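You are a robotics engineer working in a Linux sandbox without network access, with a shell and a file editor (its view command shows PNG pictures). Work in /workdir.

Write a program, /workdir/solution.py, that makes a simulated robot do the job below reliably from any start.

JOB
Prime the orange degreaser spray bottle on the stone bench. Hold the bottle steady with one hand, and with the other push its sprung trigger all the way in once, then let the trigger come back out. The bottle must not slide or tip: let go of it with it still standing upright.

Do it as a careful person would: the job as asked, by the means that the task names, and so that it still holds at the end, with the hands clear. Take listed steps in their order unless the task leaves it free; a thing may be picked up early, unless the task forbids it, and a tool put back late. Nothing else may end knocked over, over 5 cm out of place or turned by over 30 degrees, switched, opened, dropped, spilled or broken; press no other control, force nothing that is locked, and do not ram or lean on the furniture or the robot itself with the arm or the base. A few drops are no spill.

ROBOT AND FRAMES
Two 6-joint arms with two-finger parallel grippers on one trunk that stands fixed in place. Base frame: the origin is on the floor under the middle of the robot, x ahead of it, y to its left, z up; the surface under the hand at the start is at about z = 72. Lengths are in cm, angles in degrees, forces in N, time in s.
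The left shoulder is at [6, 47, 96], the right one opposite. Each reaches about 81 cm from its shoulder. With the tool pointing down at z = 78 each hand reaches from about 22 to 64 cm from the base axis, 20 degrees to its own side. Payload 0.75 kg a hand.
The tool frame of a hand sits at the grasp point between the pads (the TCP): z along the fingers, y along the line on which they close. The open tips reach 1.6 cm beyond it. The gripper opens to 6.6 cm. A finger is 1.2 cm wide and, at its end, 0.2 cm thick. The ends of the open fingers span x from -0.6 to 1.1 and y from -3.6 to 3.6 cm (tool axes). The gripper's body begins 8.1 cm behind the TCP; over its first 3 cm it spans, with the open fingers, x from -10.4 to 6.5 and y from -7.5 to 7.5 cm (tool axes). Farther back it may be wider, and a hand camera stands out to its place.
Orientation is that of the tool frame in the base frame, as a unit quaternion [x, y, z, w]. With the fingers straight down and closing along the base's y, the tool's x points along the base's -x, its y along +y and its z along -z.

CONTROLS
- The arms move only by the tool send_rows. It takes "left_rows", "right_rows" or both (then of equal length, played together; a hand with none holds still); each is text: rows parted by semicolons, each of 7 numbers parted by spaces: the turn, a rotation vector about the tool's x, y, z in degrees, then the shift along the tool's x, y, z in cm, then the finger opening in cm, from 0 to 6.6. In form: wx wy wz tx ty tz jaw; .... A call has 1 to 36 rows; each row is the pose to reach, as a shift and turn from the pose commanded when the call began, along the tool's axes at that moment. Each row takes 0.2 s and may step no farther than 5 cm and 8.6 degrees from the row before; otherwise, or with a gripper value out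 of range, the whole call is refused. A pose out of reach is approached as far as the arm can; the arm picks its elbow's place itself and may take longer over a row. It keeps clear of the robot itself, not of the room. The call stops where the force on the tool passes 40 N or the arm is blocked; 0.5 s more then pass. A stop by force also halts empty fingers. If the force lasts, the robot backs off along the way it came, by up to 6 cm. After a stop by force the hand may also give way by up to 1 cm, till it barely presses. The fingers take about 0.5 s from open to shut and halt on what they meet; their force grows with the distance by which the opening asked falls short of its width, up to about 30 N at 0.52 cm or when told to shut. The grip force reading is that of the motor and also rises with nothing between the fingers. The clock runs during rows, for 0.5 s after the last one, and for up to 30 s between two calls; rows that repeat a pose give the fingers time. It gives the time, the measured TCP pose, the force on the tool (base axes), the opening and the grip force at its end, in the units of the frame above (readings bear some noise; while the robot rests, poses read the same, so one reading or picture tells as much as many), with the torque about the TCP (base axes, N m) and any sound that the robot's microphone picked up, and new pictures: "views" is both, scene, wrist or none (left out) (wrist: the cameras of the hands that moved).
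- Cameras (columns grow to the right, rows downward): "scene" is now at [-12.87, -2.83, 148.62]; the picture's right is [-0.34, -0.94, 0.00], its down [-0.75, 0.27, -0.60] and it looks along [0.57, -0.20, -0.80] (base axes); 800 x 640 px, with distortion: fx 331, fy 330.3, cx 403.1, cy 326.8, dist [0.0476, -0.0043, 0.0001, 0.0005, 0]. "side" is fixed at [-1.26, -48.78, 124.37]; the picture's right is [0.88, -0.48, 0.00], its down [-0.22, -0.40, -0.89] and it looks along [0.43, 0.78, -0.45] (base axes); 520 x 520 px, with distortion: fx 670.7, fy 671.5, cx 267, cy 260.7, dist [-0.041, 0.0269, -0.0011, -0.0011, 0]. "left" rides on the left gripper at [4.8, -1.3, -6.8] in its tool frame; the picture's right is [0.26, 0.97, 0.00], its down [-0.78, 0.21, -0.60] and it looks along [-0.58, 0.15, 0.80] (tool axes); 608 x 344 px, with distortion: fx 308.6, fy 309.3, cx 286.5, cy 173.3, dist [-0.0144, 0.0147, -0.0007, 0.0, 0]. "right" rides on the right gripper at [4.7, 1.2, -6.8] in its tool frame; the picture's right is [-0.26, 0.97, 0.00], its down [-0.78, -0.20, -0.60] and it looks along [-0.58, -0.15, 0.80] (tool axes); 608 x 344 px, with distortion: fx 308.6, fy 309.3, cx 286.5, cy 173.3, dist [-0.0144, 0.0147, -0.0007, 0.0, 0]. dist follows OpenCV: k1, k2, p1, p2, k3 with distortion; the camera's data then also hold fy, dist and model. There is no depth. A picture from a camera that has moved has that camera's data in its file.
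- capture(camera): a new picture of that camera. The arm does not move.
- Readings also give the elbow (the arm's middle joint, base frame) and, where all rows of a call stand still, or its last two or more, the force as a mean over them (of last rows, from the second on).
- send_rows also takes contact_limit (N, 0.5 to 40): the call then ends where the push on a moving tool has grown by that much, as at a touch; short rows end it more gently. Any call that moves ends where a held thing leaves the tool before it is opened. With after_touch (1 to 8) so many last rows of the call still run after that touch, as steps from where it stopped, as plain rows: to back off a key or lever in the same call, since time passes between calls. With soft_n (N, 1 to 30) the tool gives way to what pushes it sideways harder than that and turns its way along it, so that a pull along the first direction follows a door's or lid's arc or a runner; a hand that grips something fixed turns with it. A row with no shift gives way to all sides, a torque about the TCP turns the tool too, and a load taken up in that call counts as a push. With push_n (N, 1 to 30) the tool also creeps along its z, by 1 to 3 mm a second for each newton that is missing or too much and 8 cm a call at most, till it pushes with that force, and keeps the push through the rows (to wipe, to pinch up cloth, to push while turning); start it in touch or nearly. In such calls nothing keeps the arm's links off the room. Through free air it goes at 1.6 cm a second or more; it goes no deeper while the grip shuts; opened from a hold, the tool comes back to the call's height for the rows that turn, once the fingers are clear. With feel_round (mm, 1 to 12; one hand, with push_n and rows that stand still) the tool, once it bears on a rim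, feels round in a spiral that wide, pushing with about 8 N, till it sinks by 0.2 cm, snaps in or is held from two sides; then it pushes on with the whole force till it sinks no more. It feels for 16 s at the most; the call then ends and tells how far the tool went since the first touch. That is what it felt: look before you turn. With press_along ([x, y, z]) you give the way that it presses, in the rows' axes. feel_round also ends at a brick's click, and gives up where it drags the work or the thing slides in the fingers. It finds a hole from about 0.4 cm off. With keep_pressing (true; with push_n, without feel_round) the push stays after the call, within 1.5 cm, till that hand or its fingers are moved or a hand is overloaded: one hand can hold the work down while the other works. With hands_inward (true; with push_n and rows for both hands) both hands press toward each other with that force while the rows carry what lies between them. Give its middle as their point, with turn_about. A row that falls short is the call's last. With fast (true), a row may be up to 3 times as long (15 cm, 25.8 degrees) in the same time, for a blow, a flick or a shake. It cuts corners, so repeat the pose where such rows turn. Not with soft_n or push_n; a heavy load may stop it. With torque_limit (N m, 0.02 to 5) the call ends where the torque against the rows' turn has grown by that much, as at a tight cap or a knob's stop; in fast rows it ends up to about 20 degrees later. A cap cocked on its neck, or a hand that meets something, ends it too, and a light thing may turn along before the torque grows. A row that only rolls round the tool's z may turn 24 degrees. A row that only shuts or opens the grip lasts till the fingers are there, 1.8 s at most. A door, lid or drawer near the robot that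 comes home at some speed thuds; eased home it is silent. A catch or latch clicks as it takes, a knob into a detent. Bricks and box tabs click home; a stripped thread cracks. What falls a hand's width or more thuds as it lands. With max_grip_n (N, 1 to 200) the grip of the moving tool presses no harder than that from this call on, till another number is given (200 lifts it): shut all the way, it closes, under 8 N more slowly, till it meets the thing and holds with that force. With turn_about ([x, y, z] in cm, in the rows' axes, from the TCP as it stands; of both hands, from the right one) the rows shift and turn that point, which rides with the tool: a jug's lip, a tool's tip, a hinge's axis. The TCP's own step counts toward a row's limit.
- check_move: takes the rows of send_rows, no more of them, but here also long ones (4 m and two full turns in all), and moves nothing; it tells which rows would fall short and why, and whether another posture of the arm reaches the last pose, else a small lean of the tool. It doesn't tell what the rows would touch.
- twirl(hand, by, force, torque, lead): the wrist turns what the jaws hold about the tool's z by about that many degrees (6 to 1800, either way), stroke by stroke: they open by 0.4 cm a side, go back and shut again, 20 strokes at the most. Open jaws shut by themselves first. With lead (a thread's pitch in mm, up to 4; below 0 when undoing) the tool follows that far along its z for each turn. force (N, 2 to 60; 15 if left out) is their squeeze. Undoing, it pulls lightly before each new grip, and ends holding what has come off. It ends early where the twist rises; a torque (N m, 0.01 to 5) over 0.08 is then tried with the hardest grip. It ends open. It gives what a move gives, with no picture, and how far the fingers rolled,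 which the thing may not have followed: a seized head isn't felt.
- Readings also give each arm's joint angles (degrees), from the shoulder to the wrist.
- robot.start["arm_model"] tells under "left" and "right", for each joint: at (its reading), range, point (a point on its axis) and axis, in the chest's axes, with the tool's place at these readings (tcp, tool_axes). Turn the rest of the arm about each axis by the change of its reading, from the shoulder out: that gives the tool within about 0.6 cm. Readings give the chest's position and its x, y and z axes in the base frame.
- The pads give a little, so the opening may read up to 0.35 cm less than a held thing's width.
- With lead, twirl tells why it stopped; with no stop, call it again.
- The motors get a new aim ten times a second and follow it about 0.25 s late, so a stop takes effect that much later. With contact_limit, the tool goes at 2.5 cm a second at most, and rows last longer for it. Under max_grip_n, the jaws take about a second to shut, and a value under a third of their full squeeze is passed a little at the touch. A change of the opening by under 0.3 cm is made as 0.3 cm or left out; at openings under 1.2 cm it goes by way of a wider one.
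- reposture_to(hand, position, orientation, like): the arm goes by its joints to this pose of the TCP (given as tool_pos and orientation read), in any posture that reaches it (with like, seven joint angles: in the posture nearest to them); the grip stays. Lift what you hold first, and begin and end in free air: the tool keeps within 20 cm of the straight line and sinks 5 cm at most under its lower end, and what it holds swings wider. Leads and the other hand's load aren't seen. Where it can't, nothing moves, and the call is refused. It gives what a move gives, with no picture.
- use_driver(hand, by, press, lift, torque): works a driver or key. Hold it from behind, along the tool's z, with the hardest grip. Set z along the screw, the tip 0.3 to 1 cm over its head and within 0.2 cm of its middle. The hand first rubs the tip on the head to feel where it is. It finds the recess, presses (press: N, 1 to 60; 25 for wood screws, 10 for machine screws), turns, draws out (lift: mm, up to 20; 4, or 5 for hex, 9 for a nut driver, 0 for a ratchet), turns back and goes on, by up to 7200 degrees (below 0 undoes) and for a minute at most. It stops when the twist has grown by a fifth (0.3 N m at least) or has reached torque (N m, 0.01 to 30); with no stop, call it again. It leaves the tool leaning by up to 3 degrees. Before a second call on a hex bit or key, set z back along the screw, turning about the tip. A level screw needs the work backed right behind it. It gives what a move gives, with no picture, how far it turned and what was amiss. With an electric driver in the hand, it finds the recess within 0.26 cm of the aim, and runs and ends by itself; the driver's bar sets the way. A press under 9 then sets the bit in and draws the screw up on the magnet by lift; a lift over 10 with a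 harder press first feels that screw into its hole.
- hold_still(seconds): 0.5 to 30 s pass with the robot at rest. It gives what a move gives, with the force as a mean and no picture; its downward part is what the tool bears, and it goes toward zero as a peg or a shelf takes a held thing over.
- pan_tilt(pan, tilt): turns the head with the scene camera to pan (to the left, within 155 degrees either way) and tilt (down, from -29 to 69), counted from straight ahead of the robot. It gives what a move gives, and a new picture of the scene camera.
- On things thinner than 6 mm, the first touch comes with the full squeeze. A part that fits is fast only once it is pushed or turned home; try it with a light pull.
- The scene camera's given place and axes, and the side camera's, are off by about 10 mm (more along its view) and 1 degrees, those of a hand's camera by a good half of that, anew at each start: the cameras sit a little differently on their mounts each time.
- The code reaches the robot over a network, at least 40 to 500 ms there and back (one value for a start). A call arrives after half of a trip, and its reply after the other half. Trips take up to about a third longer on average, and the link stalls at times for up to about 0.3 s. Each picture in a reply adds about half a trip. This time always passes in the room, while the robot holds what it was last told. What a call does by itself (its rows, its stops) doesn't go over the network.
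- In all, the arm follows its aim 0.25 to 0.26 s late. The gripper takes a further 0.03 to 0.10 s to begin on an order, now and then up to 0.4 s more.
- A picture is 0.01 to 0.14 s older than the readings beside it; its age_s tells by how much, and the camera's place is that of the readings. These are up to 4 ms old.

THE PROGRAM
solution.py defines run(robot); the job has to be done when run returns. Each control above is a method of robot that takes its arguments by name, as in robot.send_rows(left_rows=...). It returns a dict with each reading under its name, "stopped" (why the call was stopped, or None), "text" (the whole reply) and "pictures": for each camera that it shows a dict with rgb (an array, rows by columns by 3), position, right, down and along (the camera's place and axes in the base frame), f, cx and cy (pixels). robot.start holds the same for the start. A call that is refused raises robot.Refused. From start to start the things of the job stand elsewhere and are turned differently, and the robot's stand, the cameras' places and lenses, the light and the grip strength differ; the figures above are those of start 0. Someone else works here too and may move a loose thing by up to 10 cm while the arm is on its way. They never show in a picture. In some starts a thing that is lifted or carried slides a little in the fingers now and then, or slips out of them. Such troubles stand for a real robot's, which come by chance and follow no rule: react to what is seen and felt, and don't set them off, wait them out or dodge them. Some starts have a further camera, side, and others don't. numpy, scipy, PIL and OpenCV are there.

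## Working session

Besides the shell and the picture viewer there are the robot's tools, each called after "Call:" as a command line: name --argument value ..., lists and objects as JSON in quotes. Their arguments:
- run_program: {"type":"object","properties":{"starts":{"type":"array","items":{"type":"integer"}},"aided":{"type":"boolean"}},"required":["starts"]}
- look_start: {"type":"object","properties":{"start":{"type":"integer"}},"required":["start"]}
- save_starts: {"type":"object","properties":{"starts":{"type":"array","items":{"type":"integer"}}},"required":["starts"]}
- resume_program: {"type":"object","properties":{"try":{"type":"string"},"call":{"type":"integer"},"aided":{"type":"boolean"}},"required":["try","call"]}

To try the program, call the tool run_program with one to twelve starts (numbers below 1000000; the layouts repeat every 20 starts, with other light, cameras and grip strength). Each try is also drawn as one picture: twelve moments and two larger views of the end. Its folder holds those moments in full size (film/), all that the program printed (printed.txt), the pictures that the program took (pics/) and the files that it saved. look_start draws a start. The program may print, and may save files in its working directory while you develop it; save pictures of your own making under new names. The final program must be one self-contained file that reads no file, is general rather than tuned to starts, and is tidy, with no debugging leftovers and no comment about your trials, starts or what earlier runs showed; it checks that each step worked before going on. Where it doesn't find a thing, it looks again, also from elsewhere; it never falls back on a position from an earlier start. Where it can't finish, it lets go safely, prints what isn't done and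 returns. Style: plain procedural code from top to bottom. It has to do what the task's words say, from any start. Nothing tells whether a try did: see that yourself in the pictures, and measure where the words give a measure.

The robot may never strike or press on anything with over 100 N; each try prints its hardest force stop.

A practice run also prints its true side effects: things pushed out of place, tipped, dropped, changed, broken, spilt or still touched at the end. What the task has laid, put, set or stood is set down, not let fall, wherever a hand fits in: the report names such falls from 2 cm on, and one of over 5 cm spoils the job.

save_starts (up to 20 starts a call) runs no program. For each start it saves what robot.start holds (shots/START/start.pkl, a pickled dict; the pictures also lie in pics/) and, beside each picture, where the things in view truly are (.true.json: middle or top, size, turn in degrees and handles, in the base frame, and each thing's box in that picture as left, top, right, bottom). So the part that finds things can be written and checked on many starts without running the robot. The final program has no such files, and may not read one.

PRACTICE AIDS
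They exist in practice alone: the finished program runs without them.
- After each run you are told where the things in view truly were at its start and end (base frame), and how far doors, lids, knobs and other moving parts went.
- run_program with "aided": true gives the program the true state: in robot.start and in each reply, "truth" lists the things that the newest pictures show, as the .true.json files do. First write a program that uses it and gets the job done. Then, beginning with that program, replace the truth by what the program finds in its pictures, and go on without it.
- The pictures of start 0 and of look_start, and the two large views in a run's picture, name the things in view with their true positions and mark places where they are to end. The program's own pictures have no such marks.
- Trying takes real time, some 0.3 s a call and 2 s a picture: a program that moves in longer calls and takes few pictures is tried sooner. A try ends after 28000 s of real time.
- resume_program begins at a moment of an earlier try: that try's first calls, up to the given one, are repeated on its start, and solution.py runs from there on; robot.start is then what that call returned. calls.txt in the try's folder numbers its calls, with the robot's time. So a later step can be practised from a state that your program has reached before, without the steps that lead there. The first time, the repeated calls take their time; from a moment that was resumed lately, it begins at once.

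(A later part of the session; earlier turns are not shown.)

```bash
cd /workdir && ls && wc -l src/*.py && cat src/p0_head.py src/p1_model.py src/p2_vision.py
```

```text
dev
pics
runs
shots
solution.py
src
start0
tmp
   69 src/p0_head.py
   66 src/p1_model.py
  243 src/p2_vision.py
  138 src/p3_arms.py
  111 src/p4_plan.py
  127 src/p5_task.py
  754 total
"""Prime a trigger spray bottle: one hand holds its head, a finger of the other pushes the trigger.

Poses are 4x4 matrices in cm. The bottle's frame stands on the bench under the neck, with x toward
the nozzle and z up. The arms are not where their motors say, so each hand keeps its own estimate
of that frame, which its camera renews after every step.
"""
import itertools

import cv2
import numpy as np
from numpy.linalg import inv, norm
from scipy.spatial import ConvexHull
from scipy.spatial.transform import Rotation

HANDS = ("left", "right")
BENCH_Z = 72.0
OPEN = 6.6


class Trouble(Exception):
    """A step did not work."""


# ---------------------------------------------------------------- geometry

def frame(rotation, position):
    pose = np.eye(4)
    pose[:3, :3], pose[:3, 3] = rotation, position
    return pose


def shift(x, y, z):
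    return frame(np.eye(3), [x, y, z])


def spin(vector):
    return cv2.Rodrigues(np.asarray(vector, float))[0]


def spin_vector(rotation):
    return Rotation.from_matrix(rotation).as_rotvec()


def nearest_rotation(matrix):
    u, _, vt = np.linalg.svd(matrix)
    return u @ vt


def carry(pose, points):
    return np.asarray(points, float) @ pose[:3, :3].T + pose[:3, 3]


def nudge(pose, step, centre):
    """The pose shifted by step[:3] and turned by step[3:6] about a centre, all in its own axes."""
    rotation = spin(step[3:6])
    return pose @ frame(rotation, centre - rotation @ centre + step[:3])


def difference(start, end, centre):
    """The step with which nudge leads from start to end."""
    change = inv(start) @ end
    return np.r_[carry(change, centre) - centre, spin_vector(change[:3, :3])]


def gap(a, b):
    """Distance in cm and angle in degrees between two poses."""
    return norm(a[:3, 3] - b[:3, 3]), np.degrees(norm(spin_vector(a[:3, :3].T @ b[:3, :3])))


# ---------------------------------------------------------------- the bottle's shape

ORANGE, WHITE, DARK = 0, 1, 2
# Rings of body, neck and collar: height, half length, half width, squareness.
BODY = [(0, 3.55, 2.05, 2.6), (0.35, 3.92, 2.42, 2.6), (1, 4.02, 2.5, 2.6), (7, 4.03, 2.5, 2.6),
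        (8.2, 3.92, 2.42, 2.55), (9.3, 3.55, 2.25, 2.5), (10.5, 2.95, 2.0, 2.4), (12, 2.18, 1.74, 2.3),
        (13.3, 1.55, 1.46, 2.1), (14.3, 1.3, 1.3, 2), (16.4, 1.3, 1.3, 2)]
COLLAR = [(16.3, 1.6, 1.6, 2), (18.09, 1.63, 1.63, 2), (18.27, 0.9, 0.9, 2)]
STEM = [(18.2, 1.06, 1.06, 2), (19.7, 1.06, 1.06, 2)]
# Side outlines (x, z) of the flat parts.
HEAD = np.array([(-1.58, 19.12), (1.22, 19.34), (4.21, 20.26), (4.39, 20.54), (4.38, 22.21), (4.09, 22.5),
                 (-2.1, 22.17), (-2.78, 21.83), (-3.17, 21.32), (-3.93, 18.7), (-3.8, 18.31), (-3.25, 18.06)])
NOZZLE = np.array([(4.2, 20.66), (5.71, 20.66), (5.71, 22.16), (4.2, 22.16)])
TRIGGER = np.array([(2.96, 20.3), (3.91, 20.3), (4.62, 17.53), (3.91, 17.76), (3.83, 15.69), (4.29, 15.64)])
HEAD_HALF, HEAD_BEVEL, NOZZLE_HALF, TRIGGER_HALF = 1.19, 0.3, 0.78, 0.61
PIVOT = np.array([3.45, 0, 20.3])
TRIGGER_TRAVEL = 20.0
CENTRE = np.array([1.0, 0, 19.0])


def rings(table):
    t = np.arange(32) * np.pi / 16
    c, s = np.cos(t), np.sin(t)
    return np.vstack([np.column_stack([a * np.sign(c) * abs(c) ** (2 / p), b * np.sign(s) * abs(s) ** (2 / p),
                                       np.full(32, z)]) for z, a, b, p in table])


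def slab(outline, half):
    return np.vstack([np.insert(outline, 1, y, axis=1) for y in (half, -half)])


def inset(outline, depth):
    edge = np.roll(outline, -1, 0) - outline
    normal = np.column_stack([-edge[:, 1], edge[:, 0]]) / norm(edge, axis=1)[:, None]
    corner = normal + np.roll(normal, 1, 0)
    return outline + depth * corner / norm(corner, axis=1)[:, None]


def solid(points, colour):
    """A convex part: its corners, its colour and its bounding planes."""
    return points, colour, np.unique(ConvexHull(points).equations.round(4), axis=0)


def rigid_parts():
    parts = [solid(rings(table), ORANGE) for table in (BODY[:8], BODY[7:9], BODY[8:10], BODY[9:], COLLAR, STEM)]
    for corners in (list(range(9)), [0, 6, 7, 8, 9, 10, 11]):
        layers = [slab(inset(HEAD, HEAD_BEVEL * (1 - np.cos(a)))[corners], HEAD_HALF - HEAD_BEVEL * (1 - np.sin(a)))
                  for a in np.radians([10, 45, 80])]
        parts.append(solid(np.vstack(layers), WHITE))
    parts.append(solid(np.vstack([slab(NOZZLE, NOZZLE_HALF - 0.08), slab(inset(NOZZLE, 0.11), NOZZLE_HALF)]), ORANGE))
    return parts


RIGID = rigid_parts()


def trigger_pose(angle):
    return nudge(np.eye(4), np.radians([0, 0, 0, 0, angle, 0]), PIVOT)


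def bottle_parts(angle=0.0):
    """The bottle with its trigger, the last two parts, pushed in by an angle."""
    return RIGID + [solid(carry(trigger_pose(angle), slab(piece, TRIGGER_HALF)), ORANGE)
                    for piece in (TRIGGER[:4], TRIGGER[2:])]


# ---------------------------------------------------------------- pictures

def prepare(picture):
    """The picture without distortion, with a map of how orange each pixel is and one of the usable pixels."""
    lens = np.array([[picture["f"], 0, picture["cx"]], [0, picture.get("fy", picture["f"]), picture["cy"]], [0, 0, 1]])
    height, width = picture["rgb"].shape[:2]
    mx, my = cv2.initUndistortRectifyMap(lens, np.array(picture.get("dist", np.zeros(5)), float), None, lens,
                                         (width, height), cv2.CV_32FC1)
    rgb = cv2.remap(picture["rgb"], mx, my, cv2.INTER_CUBIC, borderMode=cv2.BORDER_REPLICATE)
    rgb = cv2.GaussianBlur(rgb.astype(np.float32), (0, 0), 0.7)
    pixels = rgb[::4, ::4].reshape(-1, 3) + 1
    pixels = pixels[pixels.sum(1) >= 0.8 * np.median(pixels.sum(1))]
    cast = np.clip(3 * np.median(pixels / pixels.sum(1, keepdims=True), axis=0), 0.85, 1.15)
    r, g, b = cv2.split(rgb / cast.astype(np.float32))
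    chroma, hue = (r - b) / (np.minimum(r + b, 200) + 30), (g - b) / np.maximum(r - b, 1)
    axes = nearest_rotation(np.column_stack([picture["right"], picture["down"], picture["along"]]))
    return dict(lens=lens, rgb=rgb, camera=frame(axes, picture["position"]),
                orange=np.clip((chroma - 0.09) / 0.16, 0, 1) * np.clip((hue - 0.1) / 0.12, 0, 1),
                usable=((mx > 1) & (mx < width - 2) & (my > 1) & (my < height - 2)).astype(np.uint8))


def project(view, points):
    return points[..., :2] / points[..., 2:] * np.diag(view["lens"])[:2] + view["lens"][:2, 2]


def sample(image, pixels):
    return cv2.remap(image, pixels[..., 0].astype(np.float32), pixels[..., 1].astype(np.float32), cv2.INTER_LINEAR)


def across(pixels, normals, reach):
    """Lines of half-pixel steps across an edge; they run one pixel beyond the reach."""
    return pixels[:, None] + np.arange(-reach - 1, reach + 1.01, 0.5)[None, :, None] * normals[:, None]


def peaks(score, reach):
    """Offset and height of each line's highest score; the height is 0 where that lies at an end."""
    top = score.argmax(1)
    k, line = np.clip(top, 1, score.shape[1] - 2), np.arange(len(top))
    a, b, c = score[line, k - 1], score[line, k], score[line, k + 1]
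    return k / 2 - reach + 0.25 * (a - c) / np.minimum(a - 2 * b + c, -1e-6) * (k == top), b * (k == top)


def slopes(view, pose, points, normals, centre):
    """How far each outline point moves along its normal in the picture as the pose is nudged."""
    seen, focal = carry(pose, points), np.diag(view["lens"])[:2]
    g = np.column_stack([normals * focal / seen[:, 2:], -(normals * focal * seen[:, :2]).sum(1) / seen[:, 2] ** 2])
    g = g @ pose[:3, :3]
    return np.hstack([g, np.cross(points - centre, g)])


def robust_step(slope, offset, weight, reach, away, spread):
    """The step that best explains the edge offsets, for a pose that is already away from its prior."""
    stiffness, step = 1 / np.square(spread), np.zeros(len(spread))
    for k in range(6):
        w = weight / (1 + ((offset - slope @ step) / max(reach * 0.6 ** (k + 1), 0.7)) ** 2) / 4
        step = np.linalg.solve(slope.T @ (slope * w[:, None]) + np.diag(stiffness),
                               slope.T @ (w * offset) - stiffness * away)
    return step


# ---------------------------------------------------------------- a hand camera's place, from its own fingers

# Outline of the open +y finger as its hand's camera sees it, in the tool frame.
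FINGER = np.array([(1.35, 4.816, -1.5), (0.747, 3.507, 1.507), (0.747, 3.305, 1.507),
                   (-0.222, 3.292, 1.487), (-1.671, 3.695, -2.5)])
TIP = np.array([0.26, 0, 1.5])


def finger_outline(view, mount):
    """Points on the edges of the open fingers, their pixels and their outward normals."""
    points, ahead = [], []
    for side, (k, count) in itertools.product((1, -1), ((0, 22), (2, 10), (3, 22))):
        a, b = FINGER[k:k + 2] * [1, side, 1]
        points.append(a + np.linspace(0.1, 0.9, count)[:, None] * (b - a))
        ahead.append(points[-1] + 0.01 * side * (b - a))
    points = np.vstack(points)
    pixels = project(view, carry(mount, points))
    along = project(view, carry(mount, np.vstack(ahead))) - pixels
    return points, pixels, np.column_stack([-along[:, 1], along[:, 0]]) / norm(along, axis=1)[:, None]


def fit_mount(views, nominal):
    """The tool's pose in its camera's frame, and the share of the fingers' edges that bear it out."""
    points, _, normals = finger_outline(views[0], nominal)
    level = cv2.GaussianBlur(np.mean([np.log(v["rgb"].mean(2) + 20) for v in views], axis=0), (0, 0), 1.5)
    sideways = np.arange(-1.5, 1.51, 0.1)
    grid = np.array(list(itertools.product(sideways, sideways, np.arange(-2.2, 2.21, 0.2))))
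    pixels = np.clip(project(views[0], carry(nominal, points) + grid[:, None]), 4, np.array(level.shape[::-1]) - 5)
    contrast = np.clip(sample(level, pixels + 3 * normals) - sample(level, pixels - 3 * normals), -0.2, 0.5)
    mount, centre = shift(*grid[contrast.mean(1).argmax()]) @ nominal, inv(nominal)[:3, 3]
    for reach in (10, 8, 6, 4, 3, 2, 2):
        points, pixels, normals = finger_outline(views[0], mount)
        lines = across(pixels, normals, reach)
        offset, weight = [], []
        for view in views:
            grey = sample(view["rgb"], lines).mean(2)
            at, rise = peaks(grey[:, 4:] - grey[:, :-4], reach)
            offset.append(at)
            weight.append(np.minimum(rise / 30, 1) * (rise > 8) * sample(view["usable"], lines).all(1))
        slope = np.tile(slopes(views[0], mount, points, normals, centre), (len(views), 1))
        mount = nudge(mount, robust_step(slope, np.hstack(offset), np.hstack(weight), reach,
                                         difference(nominal, mount, centre), [0.7] * 3 + [0.012] * 3), centre)
    return mount, ((np.array(weight) > 0) & (np.abs(offset) < 1)).any(0).mean()


def hide_fingers(view, mount, jaw):
    hidden = np.zeros_like(view["usable"])
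    for side in (1, -1):
        corners = project(view, carry(mount, (FINGER - [0, (OPEN - jaw) / 2, 0]) * [1, side, 1]))
        corners[[0, 4]] += 7 * (corners[[0, 4]] - corners[[1, 3]])
        cv2.fillConvexPoly(hidden, np.round(corners).astype(np.int32), 1)
    view["usable"] *= 1 - cv2.dilate(hidden, np.ones((7, 7), np.uint8))


# ---------------------------------------------------------------- the bottle in a picture

def outline(view, parts, pose, spacing):
    """Visible points of the parts' outlines: place, pixel, outward normal, part, and +1, -1 or 0
    for orange inside, orange outside or none."""
    rows = []
    for k, (corners, colour, _) in enumerate(parts):
        seen = carry(pose, corners)
        if colour == DARK or seen[:, 2].min() < 1:
            continue
        pixels = project(view, seen)
        a = cv2.convexHull(pixels.astype(np.float32), returnPoints=False).ravel()
        b = np.roll(a, -1)
        edge = pixels[b] - pixels[a]
        length = norm(edge, axis=1) + 1e-9
        run = np.arange(spacing / 2, length.sum(), spacing)
        j = np.searchsorted(np.cumsum(length), run)
        f = 1 - (np.cumsum(length)[j] - run) / length[j]
        f = (f / (f + (1 - f) * seen[b[j], 2] / seen[a[j], 2]))[:, None]
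        rows.append(np.column_stack([corners[a[j]] * (1 - f) + corners[b[j]] * f, edge[j, 1] / length[j],
                                     -edge[j, 0] / length[j], np.full(len(j), k), np.full(len(j), colour)]))
    rows = np.vstack(rows + [np.zeros((0, 7))])
    pixels = project(view, carry(pose, rows[:, :3]))
    spot = np.clip(pixels, 0, np.array(view["usable"].shape[::-1]) - 1).astype(int)
    inside = view["usable"][spot[:, 1], spot[:, 0]] * (abs(spot - pixels).max(1) < 1) > 0
    rows, pixels = rows[inside], pixels[inside]
    # A ray that just misses the part tells whether the point is hidden, and what lies behind it.
    seen, eye = carry(pose, rows[:, :3]), inv(pose)[:3, 3]
    rays = (seen + np.insert(rows[:, 3:5], 2, 0, axis=1) * 0.7 * seen[:, 2:] / view["lens"][0, 0]) @ pose[:3, :3]
    nearest, behind = np.full(len(rows), np.inf), np.full(len(rows), -1)
    for k, (_, colour, planes) in enumerate(parts):
        rate = rays @ planes[:, :3].T
        depth = -(planes[:, :3] @ eye + planes[:, 3]) / np.where(abs(rate) < 1e-9, 1e-9, rate)
        enter, leave = np.where(rate < 0, depth, -np.inf).max(1), np.where(rate >= 0, depth, np.inf).min(1)
        hit = (enter < leave) & (leave > 0) & (enter < nearest) & (rows[:, 5] != k)
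        nearest[hit], behind[hit] = enter[hit], colour
    keep = (nearest > 0.995) & (behind != rows[:, 6])
    sign = np.where(rows[:, 6] == ORANGE, 1, np.where(behind == ORANGE, -1, 0))
    return rows[keep, :3], pixels[keep], rows[keep, 3:5], rows[keep, 5], sign[keep]


def find_edges(view, pixels, normals, sign, reach):
    """Offset of the best edge along each normal, and its weight, which is 0 where there is none."""
    lines, along = across(pixels, normals, reach), normals[:, None, ::-1] * [-1, 1]
    rgb = sum(sample(view["rgb"], lines + k * along) for k in (-1.2, 0, 1.2)) / 3
    orange, usable = sample(view["orange"], lines), sample(view["usable"], lines)
    strength = np.sqrt(norm(rgb[:, 3:-1] - rgb[:, 1:-3], axis=2) / 12)
    drop = np.sqrt(np.clip((orange[:, :-4] - orange[:, 4:]) * sign[:, None], 0, 1))
    plain = 0.8 * (1 - np.maximum(orange[:, :-4], orange[:, 4:]))
    score = strength * np.where(sign[:, None] != 0, drop, plain) * usable[:, :-4] * usable[:, 4:]
    offset, height = peaks(score * np.exp(-0.5 * np.linspace(-1.1, 1.1, score.shape[1]) ** 2), reach)
    return offset, np.minimum(height, 1.2) * (height > 0.4)


def fit_outline(view, parts, pose, prior, spread, reaches, spacing=4.0):
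    """The bottle's pose in the camera's frame, drawn onto the edges, and the share of its outline that is found."""
    for reach in reaches:
        points, pixels, normals, _, sign = outline(view, parts, pose, spacing)
        if len(points) < 25:
            return pose, 0.0
        offset, weight = find_edges(view, pixels, normals, sign, reach)
        slope = slopes(view, pose, points, normals, CENTRE)
        step = robust_step(slope, offset, weight, reach, difference(prior, pose, CENTRE), spread)
        pose = nudge(pose, step, CENTRE)
    return pose, np.mean((weight > 0) * np.exp(-0.5 * (offset - slope @ step) ** 2))


def match_orange(view, parts, pose, radius, scales):
    """The pose, swung about the camera and moved nearer or farther, whose orange parts cover the most orange."""
    pad = radius // 2
    cover = cv2.resize((view["orange"] - 0.35) * view["usable"], None, fx=0.5, fy=0.5, interpolation=cv2.INTER_AREA)
    cover = cv2.copyMakeBorder(cover, *[2 * pad] * 4, cv2.BORDER_CONSTANT, value=0)
    best, found = 0, pose
    for scale in scales:
        moved = shift(*carry(pose, CENTRE) * (scale - 1)) @ pose
        mask = np.zeros(np.array(cover.shape) - 2 * pad, np.uint8)
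        for corners, colour, _ in sorted(parts, key=lambda part: -carry(moved, part[0])[:, 2].mean()):
            seen = carry(moved, corners)
            if seen[:, 2].min() > 1:
                hull = cv2.convexHull(np.round(8 * (project(view, seen) / 2 + pad)).astype(np.int32))
                cv2.fillConvexPoly(mask, hull, int(colour == ORANGE), shift=3)
        _, top, _, at = cv2.minMaxLoc(cv2.matchTemplate(cover, mask.astype(np.float32), cv2.TM_CCORR))
        if top > best and mask.any():
            middle = np.argwhere(mask).mean(0)[::-1] - pad
            a, b = [inv(view["lens"]) @ np.r_[2 * p, 1] for p in (middle, middle + at - pad)]
            best, found = top, frame(spin(np.cross(a / norm(a), b / norm(b))), [0, 0, 0]) @ moved
    return found


def fit_trigger(view, pose, angles):
    """The trigger's angle, out of those given, and the share of its outline that is found there."""
    shares = []
    for angle in angles:
        _, pixels, normals, part, sign = outline(view, bottle_parts(angle), pose, 3.0)
        on = part >= len(RIGID)
        if on.sum() < 8:
            shares.append(0.0)
            continue
        offset, weight = find_edges(view, pixels[on], normals[on], sign[on], 4)
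        shares.append(np.mean((weight > 0) * np.exp(-0.5 * (offset / 1.5) ** 2)))
    return angles[np.argmax(shares)], max(shares)


def standing(x, y, yaw):
    return frame(spin([0, 0, np.radians(yaw)]), [x, y, BENCH_Z])


def search_scene(view):
    """The standing bottle's pose in the base frame from a head picture, and the share of its outline that is found."""
    parts, best = bottle_parts(), (None, 0.0)
    _, _, stats, middles = cv2.connectedComponentsWithStats(
        cv2.morphologyEx((view["orange"] > 0.6).astype(np.uint8), cv2.MORPH_CLOSE, np.ones((3, 3), np.uint8)))
    eye, blobs = view["camera"][:3, 3], []
    for area, middle in zip(stats[1:, cv2.CC_STAT_AREA], middles[1:]):
        ray = view["camera"][:3, :3] @ inv(view["lens"]) @ np.r_[middle, 1]
        x, y, _ = eye + ray * (BENCH_Z + 7 - eye[2]) / min(ray[2], -1e-3)
        if area > 80 and 15 < x < 70 and abs(y) < 45:
            blobs.append((area, x, y))
    for (_, x, y), yaw in itertools.product(sorted(blobs)[-2:], range(0, 360, 20)):
        pose = inv(view["camera"]) @ standing(x, y, yaw)
        pose = match_orange(view, parts, pose, 20, [1])
        pose, share = fit_outline(view, parts, pose, pose, [2, 2, 1, 0.015, 0.015, 0.2], (5, 4, 3, 2, 2, 2), 2.0)
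        if share > best[1]:
            x, y, _ = carry(view["camera"] @ pose, [0, 0, 15])
            front = view["camera"][:3, :3] @ pose[:3, 0]
            best = standing(x, y, np.degrees(np.arctan2(front[1], front[0]))), share
    return best
```

```bash
cd /workdir && cat src/p3_arms.py src/p4_plan.py
```

```text
# ---------------------------------------------------------------- the arms

JOINTS = [0, 1, 3, 4, 5, 6]
# Degrees by which friction leaves each joint short of its aim, going down and going up.
LAG = np.array([[0.18, 1.0, 0.65, 0.45, 0.36, 0.25], [0.18, 0.87, 0.42, 0.39, 0.36, 0.3]])
NEAR_ENOUGH = np.array([0.07, 0.08, 0.1, 0.25, 0.18, 0.4])


def tool_pose(reply, hand):
    return frame(Rotation.from_quat(reply[hand + "_orientation"]).as_matrix(), reply[hand + "_tool_pos"])


def new_arm(start, hand):
    """What is known of an arm: its kinematics, its last command and its camera's place."""
    model, chest = start["arm_model"][hand], frame(np.array(start["chest axes"]).T, start["chest position"])
    axes = np.array(model["axis"])[JOINTS] @ chest[:3, :3].T
    arm = dict(hand=hand, zero=np.array(model["at"])[JOINTS], limits=np.array(model["range"])[JOINTS],
               points=carry(chest, np.array(model["point"])[JOINTS]), axes=axes / norm(axes, axis=1)[:, None],
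               tool=chest @ frame(nearest_rotation(np.array(model["tool_axes"]).T), model["tcp"]),
               aim=tool_pose(start, hand), jaw=OPEN)
    arm["mount"] = inv(prepare(start["pictures"][hand])["camera"]) @ arm["aim"]
    return arm


def forward(arm, angles):
    """The tool's pose, and a point and the axis of each joint."""
    pose, points, axes = np.eye(4), [], []
    for point, axis, angle in zip(arm["points"], arm["axes"], np.radians(angles - arm["zero"])):
        points.append(carry(pose, point))
        axes.append(pose[:3, :3] @ axis)
        pose = nudge(pose, np.r_[0, 0, 0, axis * angle], point)
    return pose @ arm["tool"], np.array(points), np.array(axes)


def inverse(arm, goal, guess):
    """Joint angles near the guess that put the tool at the goal, or None."""
    angles = np.array(guess, float)
    for _ in range(40):
        pose, points, axes = forward(arm, angles)
        miss = np.r_[goal[:3, 3] - pose[:3, 3], 20 * cv2.Rodrigues(goal[:3, :3] @ pose[:3, :3].T)[0].ravel()]
        if abs(miss).max() < 0.003:
            return angles
        slope = np.vstack([np.cross(axes, pose[:3, 3] - points).T, 20 * axes.T])
        step = np.degrees(np.linalg.solve(slope.T @ slope + 0.3 * np.eye(6), slope.T @ miss))
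        angles += step * min(1, 25 / abs(step).max())
    return None


def posture(arm, goal):
    """Joint angles for a pose, with the elbow up and the wrist bent forward, or None."""
    wrist = carry(goal, carry(inv(arm["tool"]), arm["points"][4]))
    if norm(wrist - arm["points"][1]) > 60:
        return None
    for roll in (0, 90, -90):
        angles = inverse(arm, goal, [arm["zero"][0], 0, 80, roll, 50, 0])
        if angles is not None:
            if np.sin(np.radians(angles[4])) < 0:
                angles[3:] = angles[3] + 180, -angles[4], angles[5] + 180
            angles = (angles + 180) % 360 - 180
            if (angles > arm["limits"][:, 0]).all() and (angles < arm["limits"][:, 1]).all():
                return angles
    return None


def angles_at(bot, arm, pose):
    angles = inverse(arm, pose, np.array(bot["now"][arm["hand"] + "_joint angles"])[JOINTS])
    if angles is None:
        raise Trouble(f"the {arm['hand']} arm cannot reach where it has to go")
    return angles


def here(bot, arm):
    return tool_pose(bot["now"], arm["hand"])


def play(bot, paths, views="none", **options):
    """Move the hands named in paths through their poses, together, in one call."""
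    for hand, poses in paths.items():
        steps = [difference(bot[hand]["aim"], pose, np.zeros(3)) for pose in poses]
        options[hand + "_rows"] = "; ".join(
            " ".join(f"{x:.3f}" for x in (*np.degrees(step[3:]), *step[:3], bot[hand]["jaw"])) for step in steps)
    reply = bot["now"] = bot["robot"].send_rows(views=views, **options)
    hitch = reply["stopped"] or ("out of reach" if "out of reach" in reply["text"] else None)
    for hand, poses in paths.items():
        bot[hand]["aim"] = tool_pose(reply, hand) if hitch else poses[-1]
    if hitch:
        raise Trouble(f"a move of the {' and '.join(paths)} hand fell short: {hitch}")


def send(bot, arm, poses, **options):
    for first in range(0, len(poses), 36):
        play(bot, {arm["hand"]: poses[first:first + 36]}, **options)


def straight(start, goal, stride):
    distance, angle = gap(start, goal)
    count = int(max(distance / stride, angle / min(3 * stride, 7))) + 1
    step = difference(start, goal, np.zeros(3))
    return [nudge(start, step * k / count, np.zeros(3)) for k in range(1, count + 1)]


def swing(bot, arm, goal):
    """Move by the joints to the given angles."""
    start = angles_at(bot, arm, arm["aim"])
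    for count in itertools.count(int(abs(goal - start).max() / 9) + 1):
        poses = [forward(arm, angles)[0] for angles in np.linspace(start, goal, count + 1)]
        if (np.max([gap(a, b) for a, b in zip(poses, poses[1:])], axis=0) < (3.0, 7.5)).all():
            return send(bot, arm, poses[1:])


def aim_for(bot, arm, goal):
    """The command that brings the tool's reading to the goal: beyond it by what each joint lags."""
    want, now, aim = (angles_at(bot, arm, pose) for pose in (goal, here(bot, arm), arm["aim"]))
    way = np.sign(want - now) * (abs(want - now) > NEAR_ENOUGH)
    lead = np.clip((aim - now) * way, 0.7 * np.where(way < 0, LAG[0], LAG[1]), 2.5)
    return forward(arm, np.where(way != 0, want + way * lead, aim))[0]


def settle(bot, arm, goal, stride=1.0):
    send(bot, arm, straight(arm["aim"], aim_for(bot, arm, goal), stride))


def relax(bot, arm):
    """Aim at where the tool is, so that it does not creep on."""
    send(bot, arm, straight(arm["aim"], here(bot, arm), 2.0))


def set_jaw(bot, arm, opening, force=200):
    arm["jaw"] = opening
    send(bot, arm, [arm["aim"]] * 8, max_grip_n=force)
    return bot["now"][arm["hand"] + "_gripper_width"]


def hand_picture(bot, arm):
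    send(bot, arm, [arm["aim"]], views="wrist")
    return prepare(bot["now"]["pictures"][arm["hand"]])


# ---------------------------------------------------------------- where the hands go

# Balls (x, y, z, radius) that wrap a gripper's body in its tool frame, and a finger whose pad is at y = 0.
BODY_BALLS = np.array([(0, 5, -9.5, 2.8), (0, -5, -9.5, 2.8), (0, 0, -10, 3.5), (0, 0, -14, 3.5),
                       (5, 0, -8.5, 2.8), (-7.5, 0, -9.5, 3.3)])
FINGER_BALLS = np.array([(0.2, 0.2, 0.9, 0.6), (0.1, 0.6, -1.2, 1.3), (0, 1, -4.5, 2)])
# Boxes (lowest and highest corner) to keep off: the robot's table, the bench with its tools, the engine behind it.
ROOM = np.array([[(-50, -80, 0), (17.5, 80, 83.5)], [(0, -100, 0), (100, 100, 75)], [(70, -100, 0), (130, 100, 108)]])
FRICTION = np.array([40, 270, 150, 30, 45, 10])  # N cm in each joint


def hand_axes(heading, pitch, camera_up):
    """Tool axes for fingers that point along a heading and down by a pitch, with level jaws."""
    heading, pitch = np.radians([heading, pitch])
    z = np.array([np.cos(heading) * np.cos(pitch), np.sin(heading) * np.cos(pitch), -np.sin(pitch)])
    y = np.array([np.sin(heading), -np.cos(heading), 0]) * (1 if camera_up else -1)
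    return np.column_stack([np.cross(y, z), y, z])


def head_grip(heading, pitch, along):
    """A way to grip the flat sides of the head, from behind or from the front: the hand's poses in the
    bottle's frame from its first look on, the width that it will hold, and a cost."""
    poses = [frame(hand_axes(heading, pitch + steeper, False), [along, 0, 20.3]) @ shift(*[x, 0, -z] - TIP)
             for steeper, x, z in ((8, 8, 14), (2, 4, 9.5), (0, 1.5, 6), (0, 0.3, 3), (0, 0, 0))]
    return dict(poses=poses, width=2 * HEAD_HALF, cost=0.3 * lack(pitch, 60, 40) + 0.1 * abs(along))


def neck_grip(heading):
    """A way to grip the round neck from behind and aside, under the head's tail."""
    poses = [frame(hand_axes(heading, 12, True), [0, 0, 15]) @ shift(*[x, 0, 0.9 - z] - TIP)
             for x, z in ((8, 16), (3.5, 10), (0.5, 6.5), (0, 3), (0, 0))]
    return dict(poses=poses, width=2.6, cost=NECK_COST)


NECK_COST = 0.5


def trigger_push(side, slant, pitch):
    """A way to bring the tip of an open hand's front finger before the trigger. The hand comes from one
    side, turned toward the front by the slant, so that its other finger clears the neck."""
    axes = hand_axes(-side * (90 + slant), pitch, True)
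    finger = TIP + [0, np.sign(axes[0, 1]) * OPEN / 2, 0]
    ready = frame(axes, [5.05, -0.2 * side, 16.4]) @ shift(*-finger)
    poses = [shift(ahead, 0, 0) @ ready @ shift(x, 0, -z)
             for ahead, x, z in ((0, 5, 15), (0, 2, 8), (0.2, 0.5, 4), (0.1, 0, 1.8), (0, 0, 0))]
    return dict(poses=poses, width=OPEN, cost=lack(slant, 30, 12) + 0.4 * lack(-slant, -35, -60) + 0.3 * lack(-pitch, -15, -30))


def arm_balls(arm, angles, jaw):
    pose, points, _ = forward(arm, angles)
    balls = np.vstack([BODY_BALLS] + [(FINGER_BALLS + [0, jaw / 2, 0, 0]) * [1, side, 1, 1] for side in (1, -1)])
    forearm = np.insert(np.linspace(points[2], points[4], 7), 3, 3.5, axis=1)
    return np.vstack([np.column_stack([carry(pose, balls[:, :3]), balls[:, 3]]), forearm])


def apart(a, b):
    return (norm(a[:, None, :3] - b[:, :3], axis=2) - a[:, None, 3] - b[:, 3]).min()


def off_room(balls):
    outside = np.maximum(ROOM[:, 0] - balls[:, None, :3], balls[:, None, :3] - ROOM[:, 1]).clip(0)
    return (norm(outside, axis=2) - balls[:, None, 3]).min()


def false_force(arm, angles):
    """The most that joint friction adds to the force reading in a posture; it grows as the arm stretches."""
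    pose, points, axes = forward(arm, angles)
    share = inv(np.hstack([np.cross(axes, pose[:3, 3] - points), axes]))[:3] * FRICTION
    return norm(np.array(list(itertools.product((1, -1), repeat=6))) @ share.T, axis=1).max()


def lack(value, wanted, least):
    """A cost that is 0 from the wanted value up and 1 at the least one that will do."""
    return (max(wanted - value, 0) / (wanted - least)) ** 2


def rate(arm, bottle, way):
    """The way as this arm would take it, with its postures and their cost, or None if it is out of reach."""
    postures = [posture(arm, bottle @ way["poses"][0])]
    for pose in way["poses"][1:]:
        postures.append(None if postures[-1] is None else inverse(arm, bottle @ pose, postures[-1]))
    if postures[-1] is None:
        return None
    balls = [arm_balls(arm, angles, OPEN) for angles in postures[:-1]] + [arm_balls(arm, postures[-1], way["width"])]
    strain = max(lack(np.minimum(angles - arm["limits"][:, 0], arm["limits"][:, 1] - angles).min(), 20, 7)
                 + lack(angles[4], 35, 15) + lack(-false_force(arm, angles), -18, -26) + lack(off_room(b), 4.5, 2)
                 for angles, b in zip(postures, balls))
    return dict(way, arm=arm, postures=postures, balls=balls, cost=way["cost"] + strain)


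def rate_all(bot, bottle, ways):
    rated = (rate(bot[hand], bottle, way) for hand in HANDS for way in ways)
    return [way for way in rated if way and way["cost"] < 8]


def make_plan(bot, bottle):
    """Choose which hand holds and which pushes, and from where."""
    grips = [head_grip(*way) for way in itertools.product((0, 180), (40, 50, 60, 70), (-1.5, 0, 1.5))]
    grips += [neck_grip(heading) for heading in (-50, -35, 35, 50)]
    pushes = [trigger_push(*way) for way in itertools.product((1, -1), (12, 20, 30, 40, 50, 60), (10, 20, 30))]
    best = (np.inf, None, None)
    for grip, push in itertools.product(rate_all(bot, bottle, grips), rate_all(bot, bottle, pushes)):
        if grip["arm"] is not push["arm"] and grip["cost"] + push["cost"] < best[0]:
            room = min(apart(grip["balls"][-1], balls) for balls in push["balls"])
            if room > 0.5:
                best = min(best, (grip["cost"] + push["cost"] + lack(room, 3.5, 1.5), grip, push), key=lambda plan: plan[0])
    if best[1] is None:
        raise Trouble("the two hands cannot both reach the bottle")
    return best
```

```bash
cd /workdir && cat src/p5_task.py dev/wrap.py dev/build.sh dev/lib.py dev/rep.py dev/t11.py dev/t9.py; ls dev; ls runs 2>/dev/null
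```

```text
# ---------------------------------------------------------------- the job

def park(bot):
    """Lift the hands above the bottle's height and take them out to the sides."""
    for hand, side in zip(HANDS, (1, -1)):
        arm = bot[hand]
        x, y, z = arm["aim"][:3, 3]
        raised = frame(arm["aim"][:3, :3], [x, y, max(z, 101)])
        aside = frame(raised[:3, :3], [30, side * 32, 105])
        send(bot, arm, straight(arm["aim"], raised, 2) + straight(raised, aside, 3))
        arm["park"] = angles_at(bot, arm, aside)


def calibrate(bot, start):
    for hand in HANDS:
        views = [prepare(start["pictures"][hand]), hand_picture(bot, bot[hand])]
        bot[hand]["mount"], share = fit_mount(views, bot[hand]["mount"])
        if share < 0.5:
            raise Trouble(f"the {hand} camera does not show its fingers clearly")


def find_bottle(bot):
    for pan, tilt in ((0, 58), (25, 55), (-25, 55)):
        bot["now"] = bot["robot"].pan_tilt(pan=pan, tilt=tilt)
        bottle, share = search_scene(prepare(bot["now"]["pictures"]["scene"]))
        if share > 0.65:
            return bottle
    raise Trouble("the bottle is not to be seen")


def hand_view(bot, arm):
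    view = hand_picture(bot, arm)
    hide_fingers(view, arm["mount"], bot["now"][arm["hand"] + "_gripper_width"])
    return view, arm["mount"] @ inv(here(bot, arm))


def sight(bot, arm, first=False):
    """Renew the arm's estimate of the bottle's pose from a picture of its camera."""
    view, to_camera = hand_view(bot, arm)
    parts, expected = bottle_parts(), to_camera @ arm["bottle"]
    if first:
        guess = match_orange(view, parts, expected, 140, (0.75, 0.87, 1, 1.13, 1.27))
        fits = [fit_outline(view, parts, guess, guess, [2, 2, 2, 0.06, 0.06, 0.08], reaches)
                for reaches in ((20, 15, 12, 8, 6, 4, 3, 2, 2), (10, 8, 6, 4, 3, 2, 2))]
    else:
        spread = [0.5] * 3 + [0.015] * 3
        fits = [fit_outline(view, parts, expected, expected, spread, reaches)
                for reaches in ((24, 18, 12, 8, 6, 4, 3, 2, 2), (10, 8, 6, 4, 3, 2, 2))]
    pose, share = max(fits, key=lambda fit: fit[1])
    seen(view, parts, pose, share, expected, arm)
    if share < 0.4:
        raise Trouble(f"the {arm['hand']} camera has lost the bottle")
    arm["bottle"] = inv(to_camera) @ pose


def seen(*a):
    pass


def come_in(bot, arm, poses, postures):
    swing(bot, arm, postures[0])
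    sight(bot, arm, first=True)
    for pose, near in zip(poses, (2.5, 1.0, 0.5, 0.3, 0.2)):
        for _ in range(5):
            if gap(here(bot, arm), arm["bottle"] @ pose)[0] < near:
                break
            settle(bot, arm, arm["bottle"] @ pose)
            sight(bot, arm)
    relax(bot, arm)


def read_trigger(bot, arm, last):
    view, to_camera = hand_view(bot, arm)
    expected = to_camera @ arm["bottle"]
    angle, pose = last, expected
    for angles in (np.arange(-3, 25.0), np.arange(-1.5, 1.6, 0.25)):
        pose, share = fit_outline(view, bottle_parts(angle), pose, expected, [0.3] * 3 + [0.015] * 3, (12, 8, 6, 4, 3, 2, 2))
        angle, sure = fit_trigger(view, pose, angles if len(angles) > 20 else angle + angles)
    seen(view, bottle_parts(angle), pose, share, expected, arm, np.array([angle, sure]))
    arm["bottle"] = inv(to_camera) @ pose
    return angle


def push_trigger(bot, holder, pusher, ready):
    rest, base = here(bot, holder), pusher["bottle"]
    angle = read_trigger(bot, pusher, 0)
    trail = {arm["hand"]: [arm["aim"]] for arm in (holder, pusher)}
    for depth in np.arange(0.4, 3.0, 0.2):
        aims = {pusher["hand"]: aim_for(bot, pusher, base @ shift(-depth, 0, 0) @ ready),
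                holder["hand"]: shift(*(rest[:3, 3] - here(bot, holder)[:3, 3]) * [1, 1, 0]) @ holder["aim"]}
        play(bot, {hand: [aim] for hand, aim in aims.items()})
        for hand, aim in aims.items():
            trail[hand].append(aim)
        before, angle = angle, read_trigger(bot, pusher, angle)
        if before > 17 and angle - before < 0.7:
            break
    play(bot, {hand: aims[-2::-1] for hand, aims in trail.items()})
    settle(bot, pusher, base @ ready)
    return read_trigger(bot, pusher, 0)


def run(robot):
    bot = dict(robot=robot, now=robot.start, **{hand: new_arm(robot.start, hand) for hand in HANDS})
    park(bot)
    calibrate(bot, robot.start)
    bottle = find_bottle(bot)
    _, (_, holder, hold, hold_q), (_, pusher, push, push_q) = make_plan(bot, bottle)
    holder["bottle"] = pusher["bottle"] = bottle
    come_in(bot, holder, hold, hold_q)
    set_jaw(bot, holder, 0, 5)
    set_jaw(bot, holder, 0)
    sight(bot, holder)
    send(bot, holder, [shift(0, 0, -0.5) @ here(bot, holder)] * 2)
    sight(bot, holder)
    come_in(bot, pusher, push, push_q)
    push_trigger(bot, holder, pusher, push[-1])
    for pose in push[-2::-1]:
        settle(bot, pusher, pusher["bottle"] @ pose)
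    swing(bot, pusher, pusher["park"])
    relax(bot, holder)
    sight(bot, holder)
    set_jaw(bot, holder, OPEN)
    sight(bot, holder)
    for pose in hold[-2::-1]:
        settle(bot, holder, holder["bottle"] @ pose)
    swing(bot, holder, holder["park"])
    find_bottle(bot)

# ======== development logging
import pickle, traceback, sys
_LOG=[]; _SEEN=[]
class _Spy:
    def __init__(s,r): s._r=r; s.start=r.start; s.Refused=r.Refused
    def __getattr__(s,name):
        f=getattr(s._r,name)
        def call(**kw):
            st=[x.name for x in traceback.extract_stack()[:-1]]; st=st[st.index('_run')+1:] if '_run' in st else st[-3:]
            r=f(**kw)
            _LOG.append(('>'.join(st),name,kw,{k:(v if k!='pictures' else {c:dict(p,rgb=cv2.imencode('.png',p['rgb'])[1]) for c,p in v.items()}) for k,v in r.items()}))
            return r
        return call
def seen(view,parts,pose,share,expected,arm,extra=None):
    _SEEN.append(dict(call=len(_LOG),hand=arm['hand'],pose=pose,share=share,expected=expected,mount=arm['mount'],extra=extra,parts=parts[len(RIGID):]))
def run(robot):
    s=robot.start
    _LOG.append(('','start',{},{k:(v if k!='pictures' else {c:dict(p,rgb=cv2.imencode('.png',p['rgb'])[1]) for c,p in v.items()}) for k,v in s.items()}))
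    try: _run(_Spy(robot))
    except Exception: print(traceback.format_exc()[-900:])
    pickle.dump((_LOG,_SEEN),open('log.pkl','wb'))
#!/bin/bash
cd /workdir
cat src/p*.py | sed 's/^def run(robot)/def _run(robot)/' > solution.py; cat dev/wrap.py >> solution.py; python -c "import ast;ast.parse(open('solution.py').read())"
import glob,pickle,json,sys,time
src=''.join(open(f).read() for f in sorted(glob.glob('/workdir/src/p*.py')))
exec(compile(src,'sol','exec'))
np.set_printoptions(suppress=True,linewidth=200,precision=2)
def true_pose(b):
    f=np.radians(b['yaw']+180)
    return standing(b['centre'][0]-0.83*np.cos(f),b['centre'][1]-0.83*np.sin(f),b['yaw']+180)
def shot(s):
    d=pickle.load(open(f'/workdir/shots/{s}/start.pkl','rb'))
    b=[t for t in json.load(open(f'/workdir/shots/{s}/pics/000_scene.true.json'))['things'] if t['name']=='degreaser spray'][0]
    return d,true_pose(b)
def draw(v,parts,T,k=3,crop=True,text=''):
    P,x,n,_,sg=outline(v,parts,T,3.0)
    im=cv2.resize(np.clip(v['rgb'],0,255).astype(np.uint8)[...,::-1],None,fx=k,fy=k,interpolation=cv2.INTER_CUBIC)
    if len(x):
        off,wt=find_edges(v,x,n,sg,2)
        for p,f,w in zip(x,off,wt): cv2.circle(im,tuple(((p+.5)*k).astype(int)),1,(0,255,0) if w>0 and abs(f)<1 else (255,0,255),-1)
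        if crop:
            a=np.maximum((x.min(0)-10)*k,0).astype(int); b=((x.max(0)+10)*k).astype(int); im=im[a[1]:b[1],a[0]:b[0]].copy()
    return im
def tile(ims,cols,w,h,names=None):
    out=[]
    for i,im in enumerate(ims):
        s=min(w/im.shape[1],h/im.shape[0]); t=np.zeros((h,w,3),np.uint8); r=cv2.resize(im,None,fx=s,fy=s,interpolation=cv2.INTER_AREA)[:h,:w]; t[:r.shape[0],:r.shape[1]]=r
        if names: cv2.putText(t,names[i],(3,14),0,.45,(0,0,0),3); cv2.putText(t,names[i],(3,14),0,.45,(0,255,255),1)
        out.append(t)
    while len(out)%cols: out.append(out[0]*0)
    return np.vstack([np.hstack(out[i:i+cols]) for i in range(0,len(out),cols)])
from lib import *
import os
def load(path):
    L,S=pickle.load(open(path+'/log.pkl','rb')); return L,S
def pic(r,c):
    p=dict(r['pictures'][c]); p['rgb']=cv2.imdecode(p['rgb'],1); return p
def tru(r):
    t=r.get('truth') or []
    b=[x for x in t if x['name']=='degreaser spray']; g=[x for x in t if x['name']=='degreaser spray trigger']
    return (b[0] if b else None),(g[0] if g else None)
def seen_view(L,s):
    r=L[s['call']-1][3]; v=prepare(pic(r,s['hand'])); hide_fingers(v,s['mount'],r[s['hand']+'_gripper_width']); return v
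if __name__=='__main__':
    path=sorted(glob.glob('/workdir/runs/*'+sys.argv[1]))[-1]; L,S=load(path); lo=int(sys.argv[2]) if len(sys.argv)>2 else 0; hi=int(sys.argv[3]) if len(sys.argv)>3 else 9999
    byc={s['call']-1:s for s in S}; ims=[];nm=[]
    for i,(st,name,kw,r) in enumerate(L):
        if not lo<=i<=hi: continue
        b,g=tru(r); T=(' | %s y%.0f t%s g%s'%(b['centre'],b['yaw'],b['tilt'],g and g['now'])) if b else ''
        if name=='send_rows' and i not in byc:
            h='left' if 'left_rows' in kw else 'right'
            print(i,'%.0f'%r['t'],'>'.join(st.split('>')[-3:-1]),h[0],r[h+'_tool_pos'],'F',np.round(r[h+'_wrist_force']).astype(int),r[h+'_gripper_width'],r['stopped'] or '')
        elif i in byc:
            s=byc[i]; tool=inv(s['pose'])@s['mount']; d=difference(s['expected'],s['pose'],CENTRE)
            print(i,'   SEE',s['hand'][0],'q %.2f'%s['share'],'tip',carry(tool,TIP),'jump',d[:3],np.degrees(d[3:]).round(1),s['extra'] if s['extra'] is not None else '',T)
            ims.append(draw(seen_view(L,s),RIGID+s['parts'],s['pose'],1,False)); nm.append('%d %.2f'%(i,s['share']))
        elif T: print(i,name,T)
    for k in range(0,len(ims),24): cv2.imwrite('/workdir/tmp/z%d.png'%(k//24),tile(ims[k:k+24],4,456,258,nm[k:k+24]))
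from t10 import *
for run in sys.argv[1:]:
  for path in sorted(glob.glob('/workdir/runs/'+run+'_*')):
    L,S=load(path); print(path); byc={s['call']-1:s for s in S}
    for i,(st,name,kw,r) in enumerate(L):
        if i in byc and byc[i]['extra'] is not None:
            s=byc[i]; h=s['hand']; o=[x for x in HANDS if x!=h][0]; b,g=tru(r)
            print(i,'pusher |F| %.0f'%norm(r[h+'_wrist_force']),'holder |F| %.0f'%norm(r[o+'_wrist_force']),r[o+'_tool_pos'],'tip',carry(inv(s['pose'])@s['mount'],TIP),'q %.2f'%s['share'],s['extra'],g and g['now'],b and (b['centre'],b['tilt']))
from lib import *
import lib
def desc(c,g,p):
    hz=g['poses'][-1][:3,2]; pz=p['poses'][-1][:3,2]
    room=min(apart(g['balls'][-1],b) for b in p['balls'])
    return ' '.join(map(str,['cost %.2f'%c,'| hold',g['arm']['hand'][0],'neck' if g['width']>2.5 else 'head',round(np.degrees(np.arctan2(hz[1],hz[0]))),round(np.degrees(np.arcsin(-hz[2]))),'u%.1f'%carry(g['poses'][-1],TIP)[0],'%.2f'%g['cost'],'F%.0f'%false_force(g['arm'],g['postures'][-1]),'q5 %.0f'%g['postures'][-1][4],'| push',-np.sign(pz[1]),round(np.degrees(np.arctan2(-pz[0],abs(pz[1])))),round(np.degrees(np.arcsin(-pz[2]))),'%.2f'%p['cost'],'F%.0f'%false_force(p['arm'],p['postures'][-1]),'q5 %.0f'%p['postures'][-1][4],'room %.1f'%room]))
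if __name__=='__main__':
  for s in range(20):
    d,B=shot(s); bot={h:new_arm(d,h) for h in HANDS}
    for nc in (99,0.5):
        lib.NECK_COST=nc
        try: o=desc(*make_plan(bot,B))
        except Trouble: o='none'
        if nc==99 or 'neck' in o: print(s,B[:2,3].round(),'front %4.0f'%np.degrees(np.arctan2(B[1,0],B[0,0])),o)
  rng=np.random.default_rng(0); C=[]
  for k in range(120):
    d,B=shot(k%20); a=rng.uniform(0,7); r=rng.uniform(4,10); B=standing(B[0,3]+r*np.cos(a),B[1,3]+r*np.sin(a),np.degrees(np.arctan2(B[1,0],B[0,0]))+rng.uniform(-20,20)); c=[]
    for nc in (99,0.5):
        lib.NECK_COST=nc
        try: c.append(make_plan(bot,B)[0])
        except Trouble: c.append(99)
    C.append(c)
    if c[1]>2.5: print('  ',B[:2,3].round(),'front %4.0f'%np.degrees(np.arctan2(B[1,0],B[0,0])),np.array(c))
  print(np.percentile(C,[50,75,90,95],axis=0))
base.py
build.sh
bund.py
e1.py
e2.py
explore_head.py
fing.py
lib.py
mont.py
rect.py
rep.py
t1.py
t10.py
t11.py
t12.py
t13.py
t2.py
t3.py
t4.py
t5.py
t6.py
t7.py
t8.py
t9.py
vis.py
wrap.py
zoom.py
002_start6
003_start0
003_start12
003_start7
004_start0
005_start0
006_start0
006_start18
006_start3
006_start6
```

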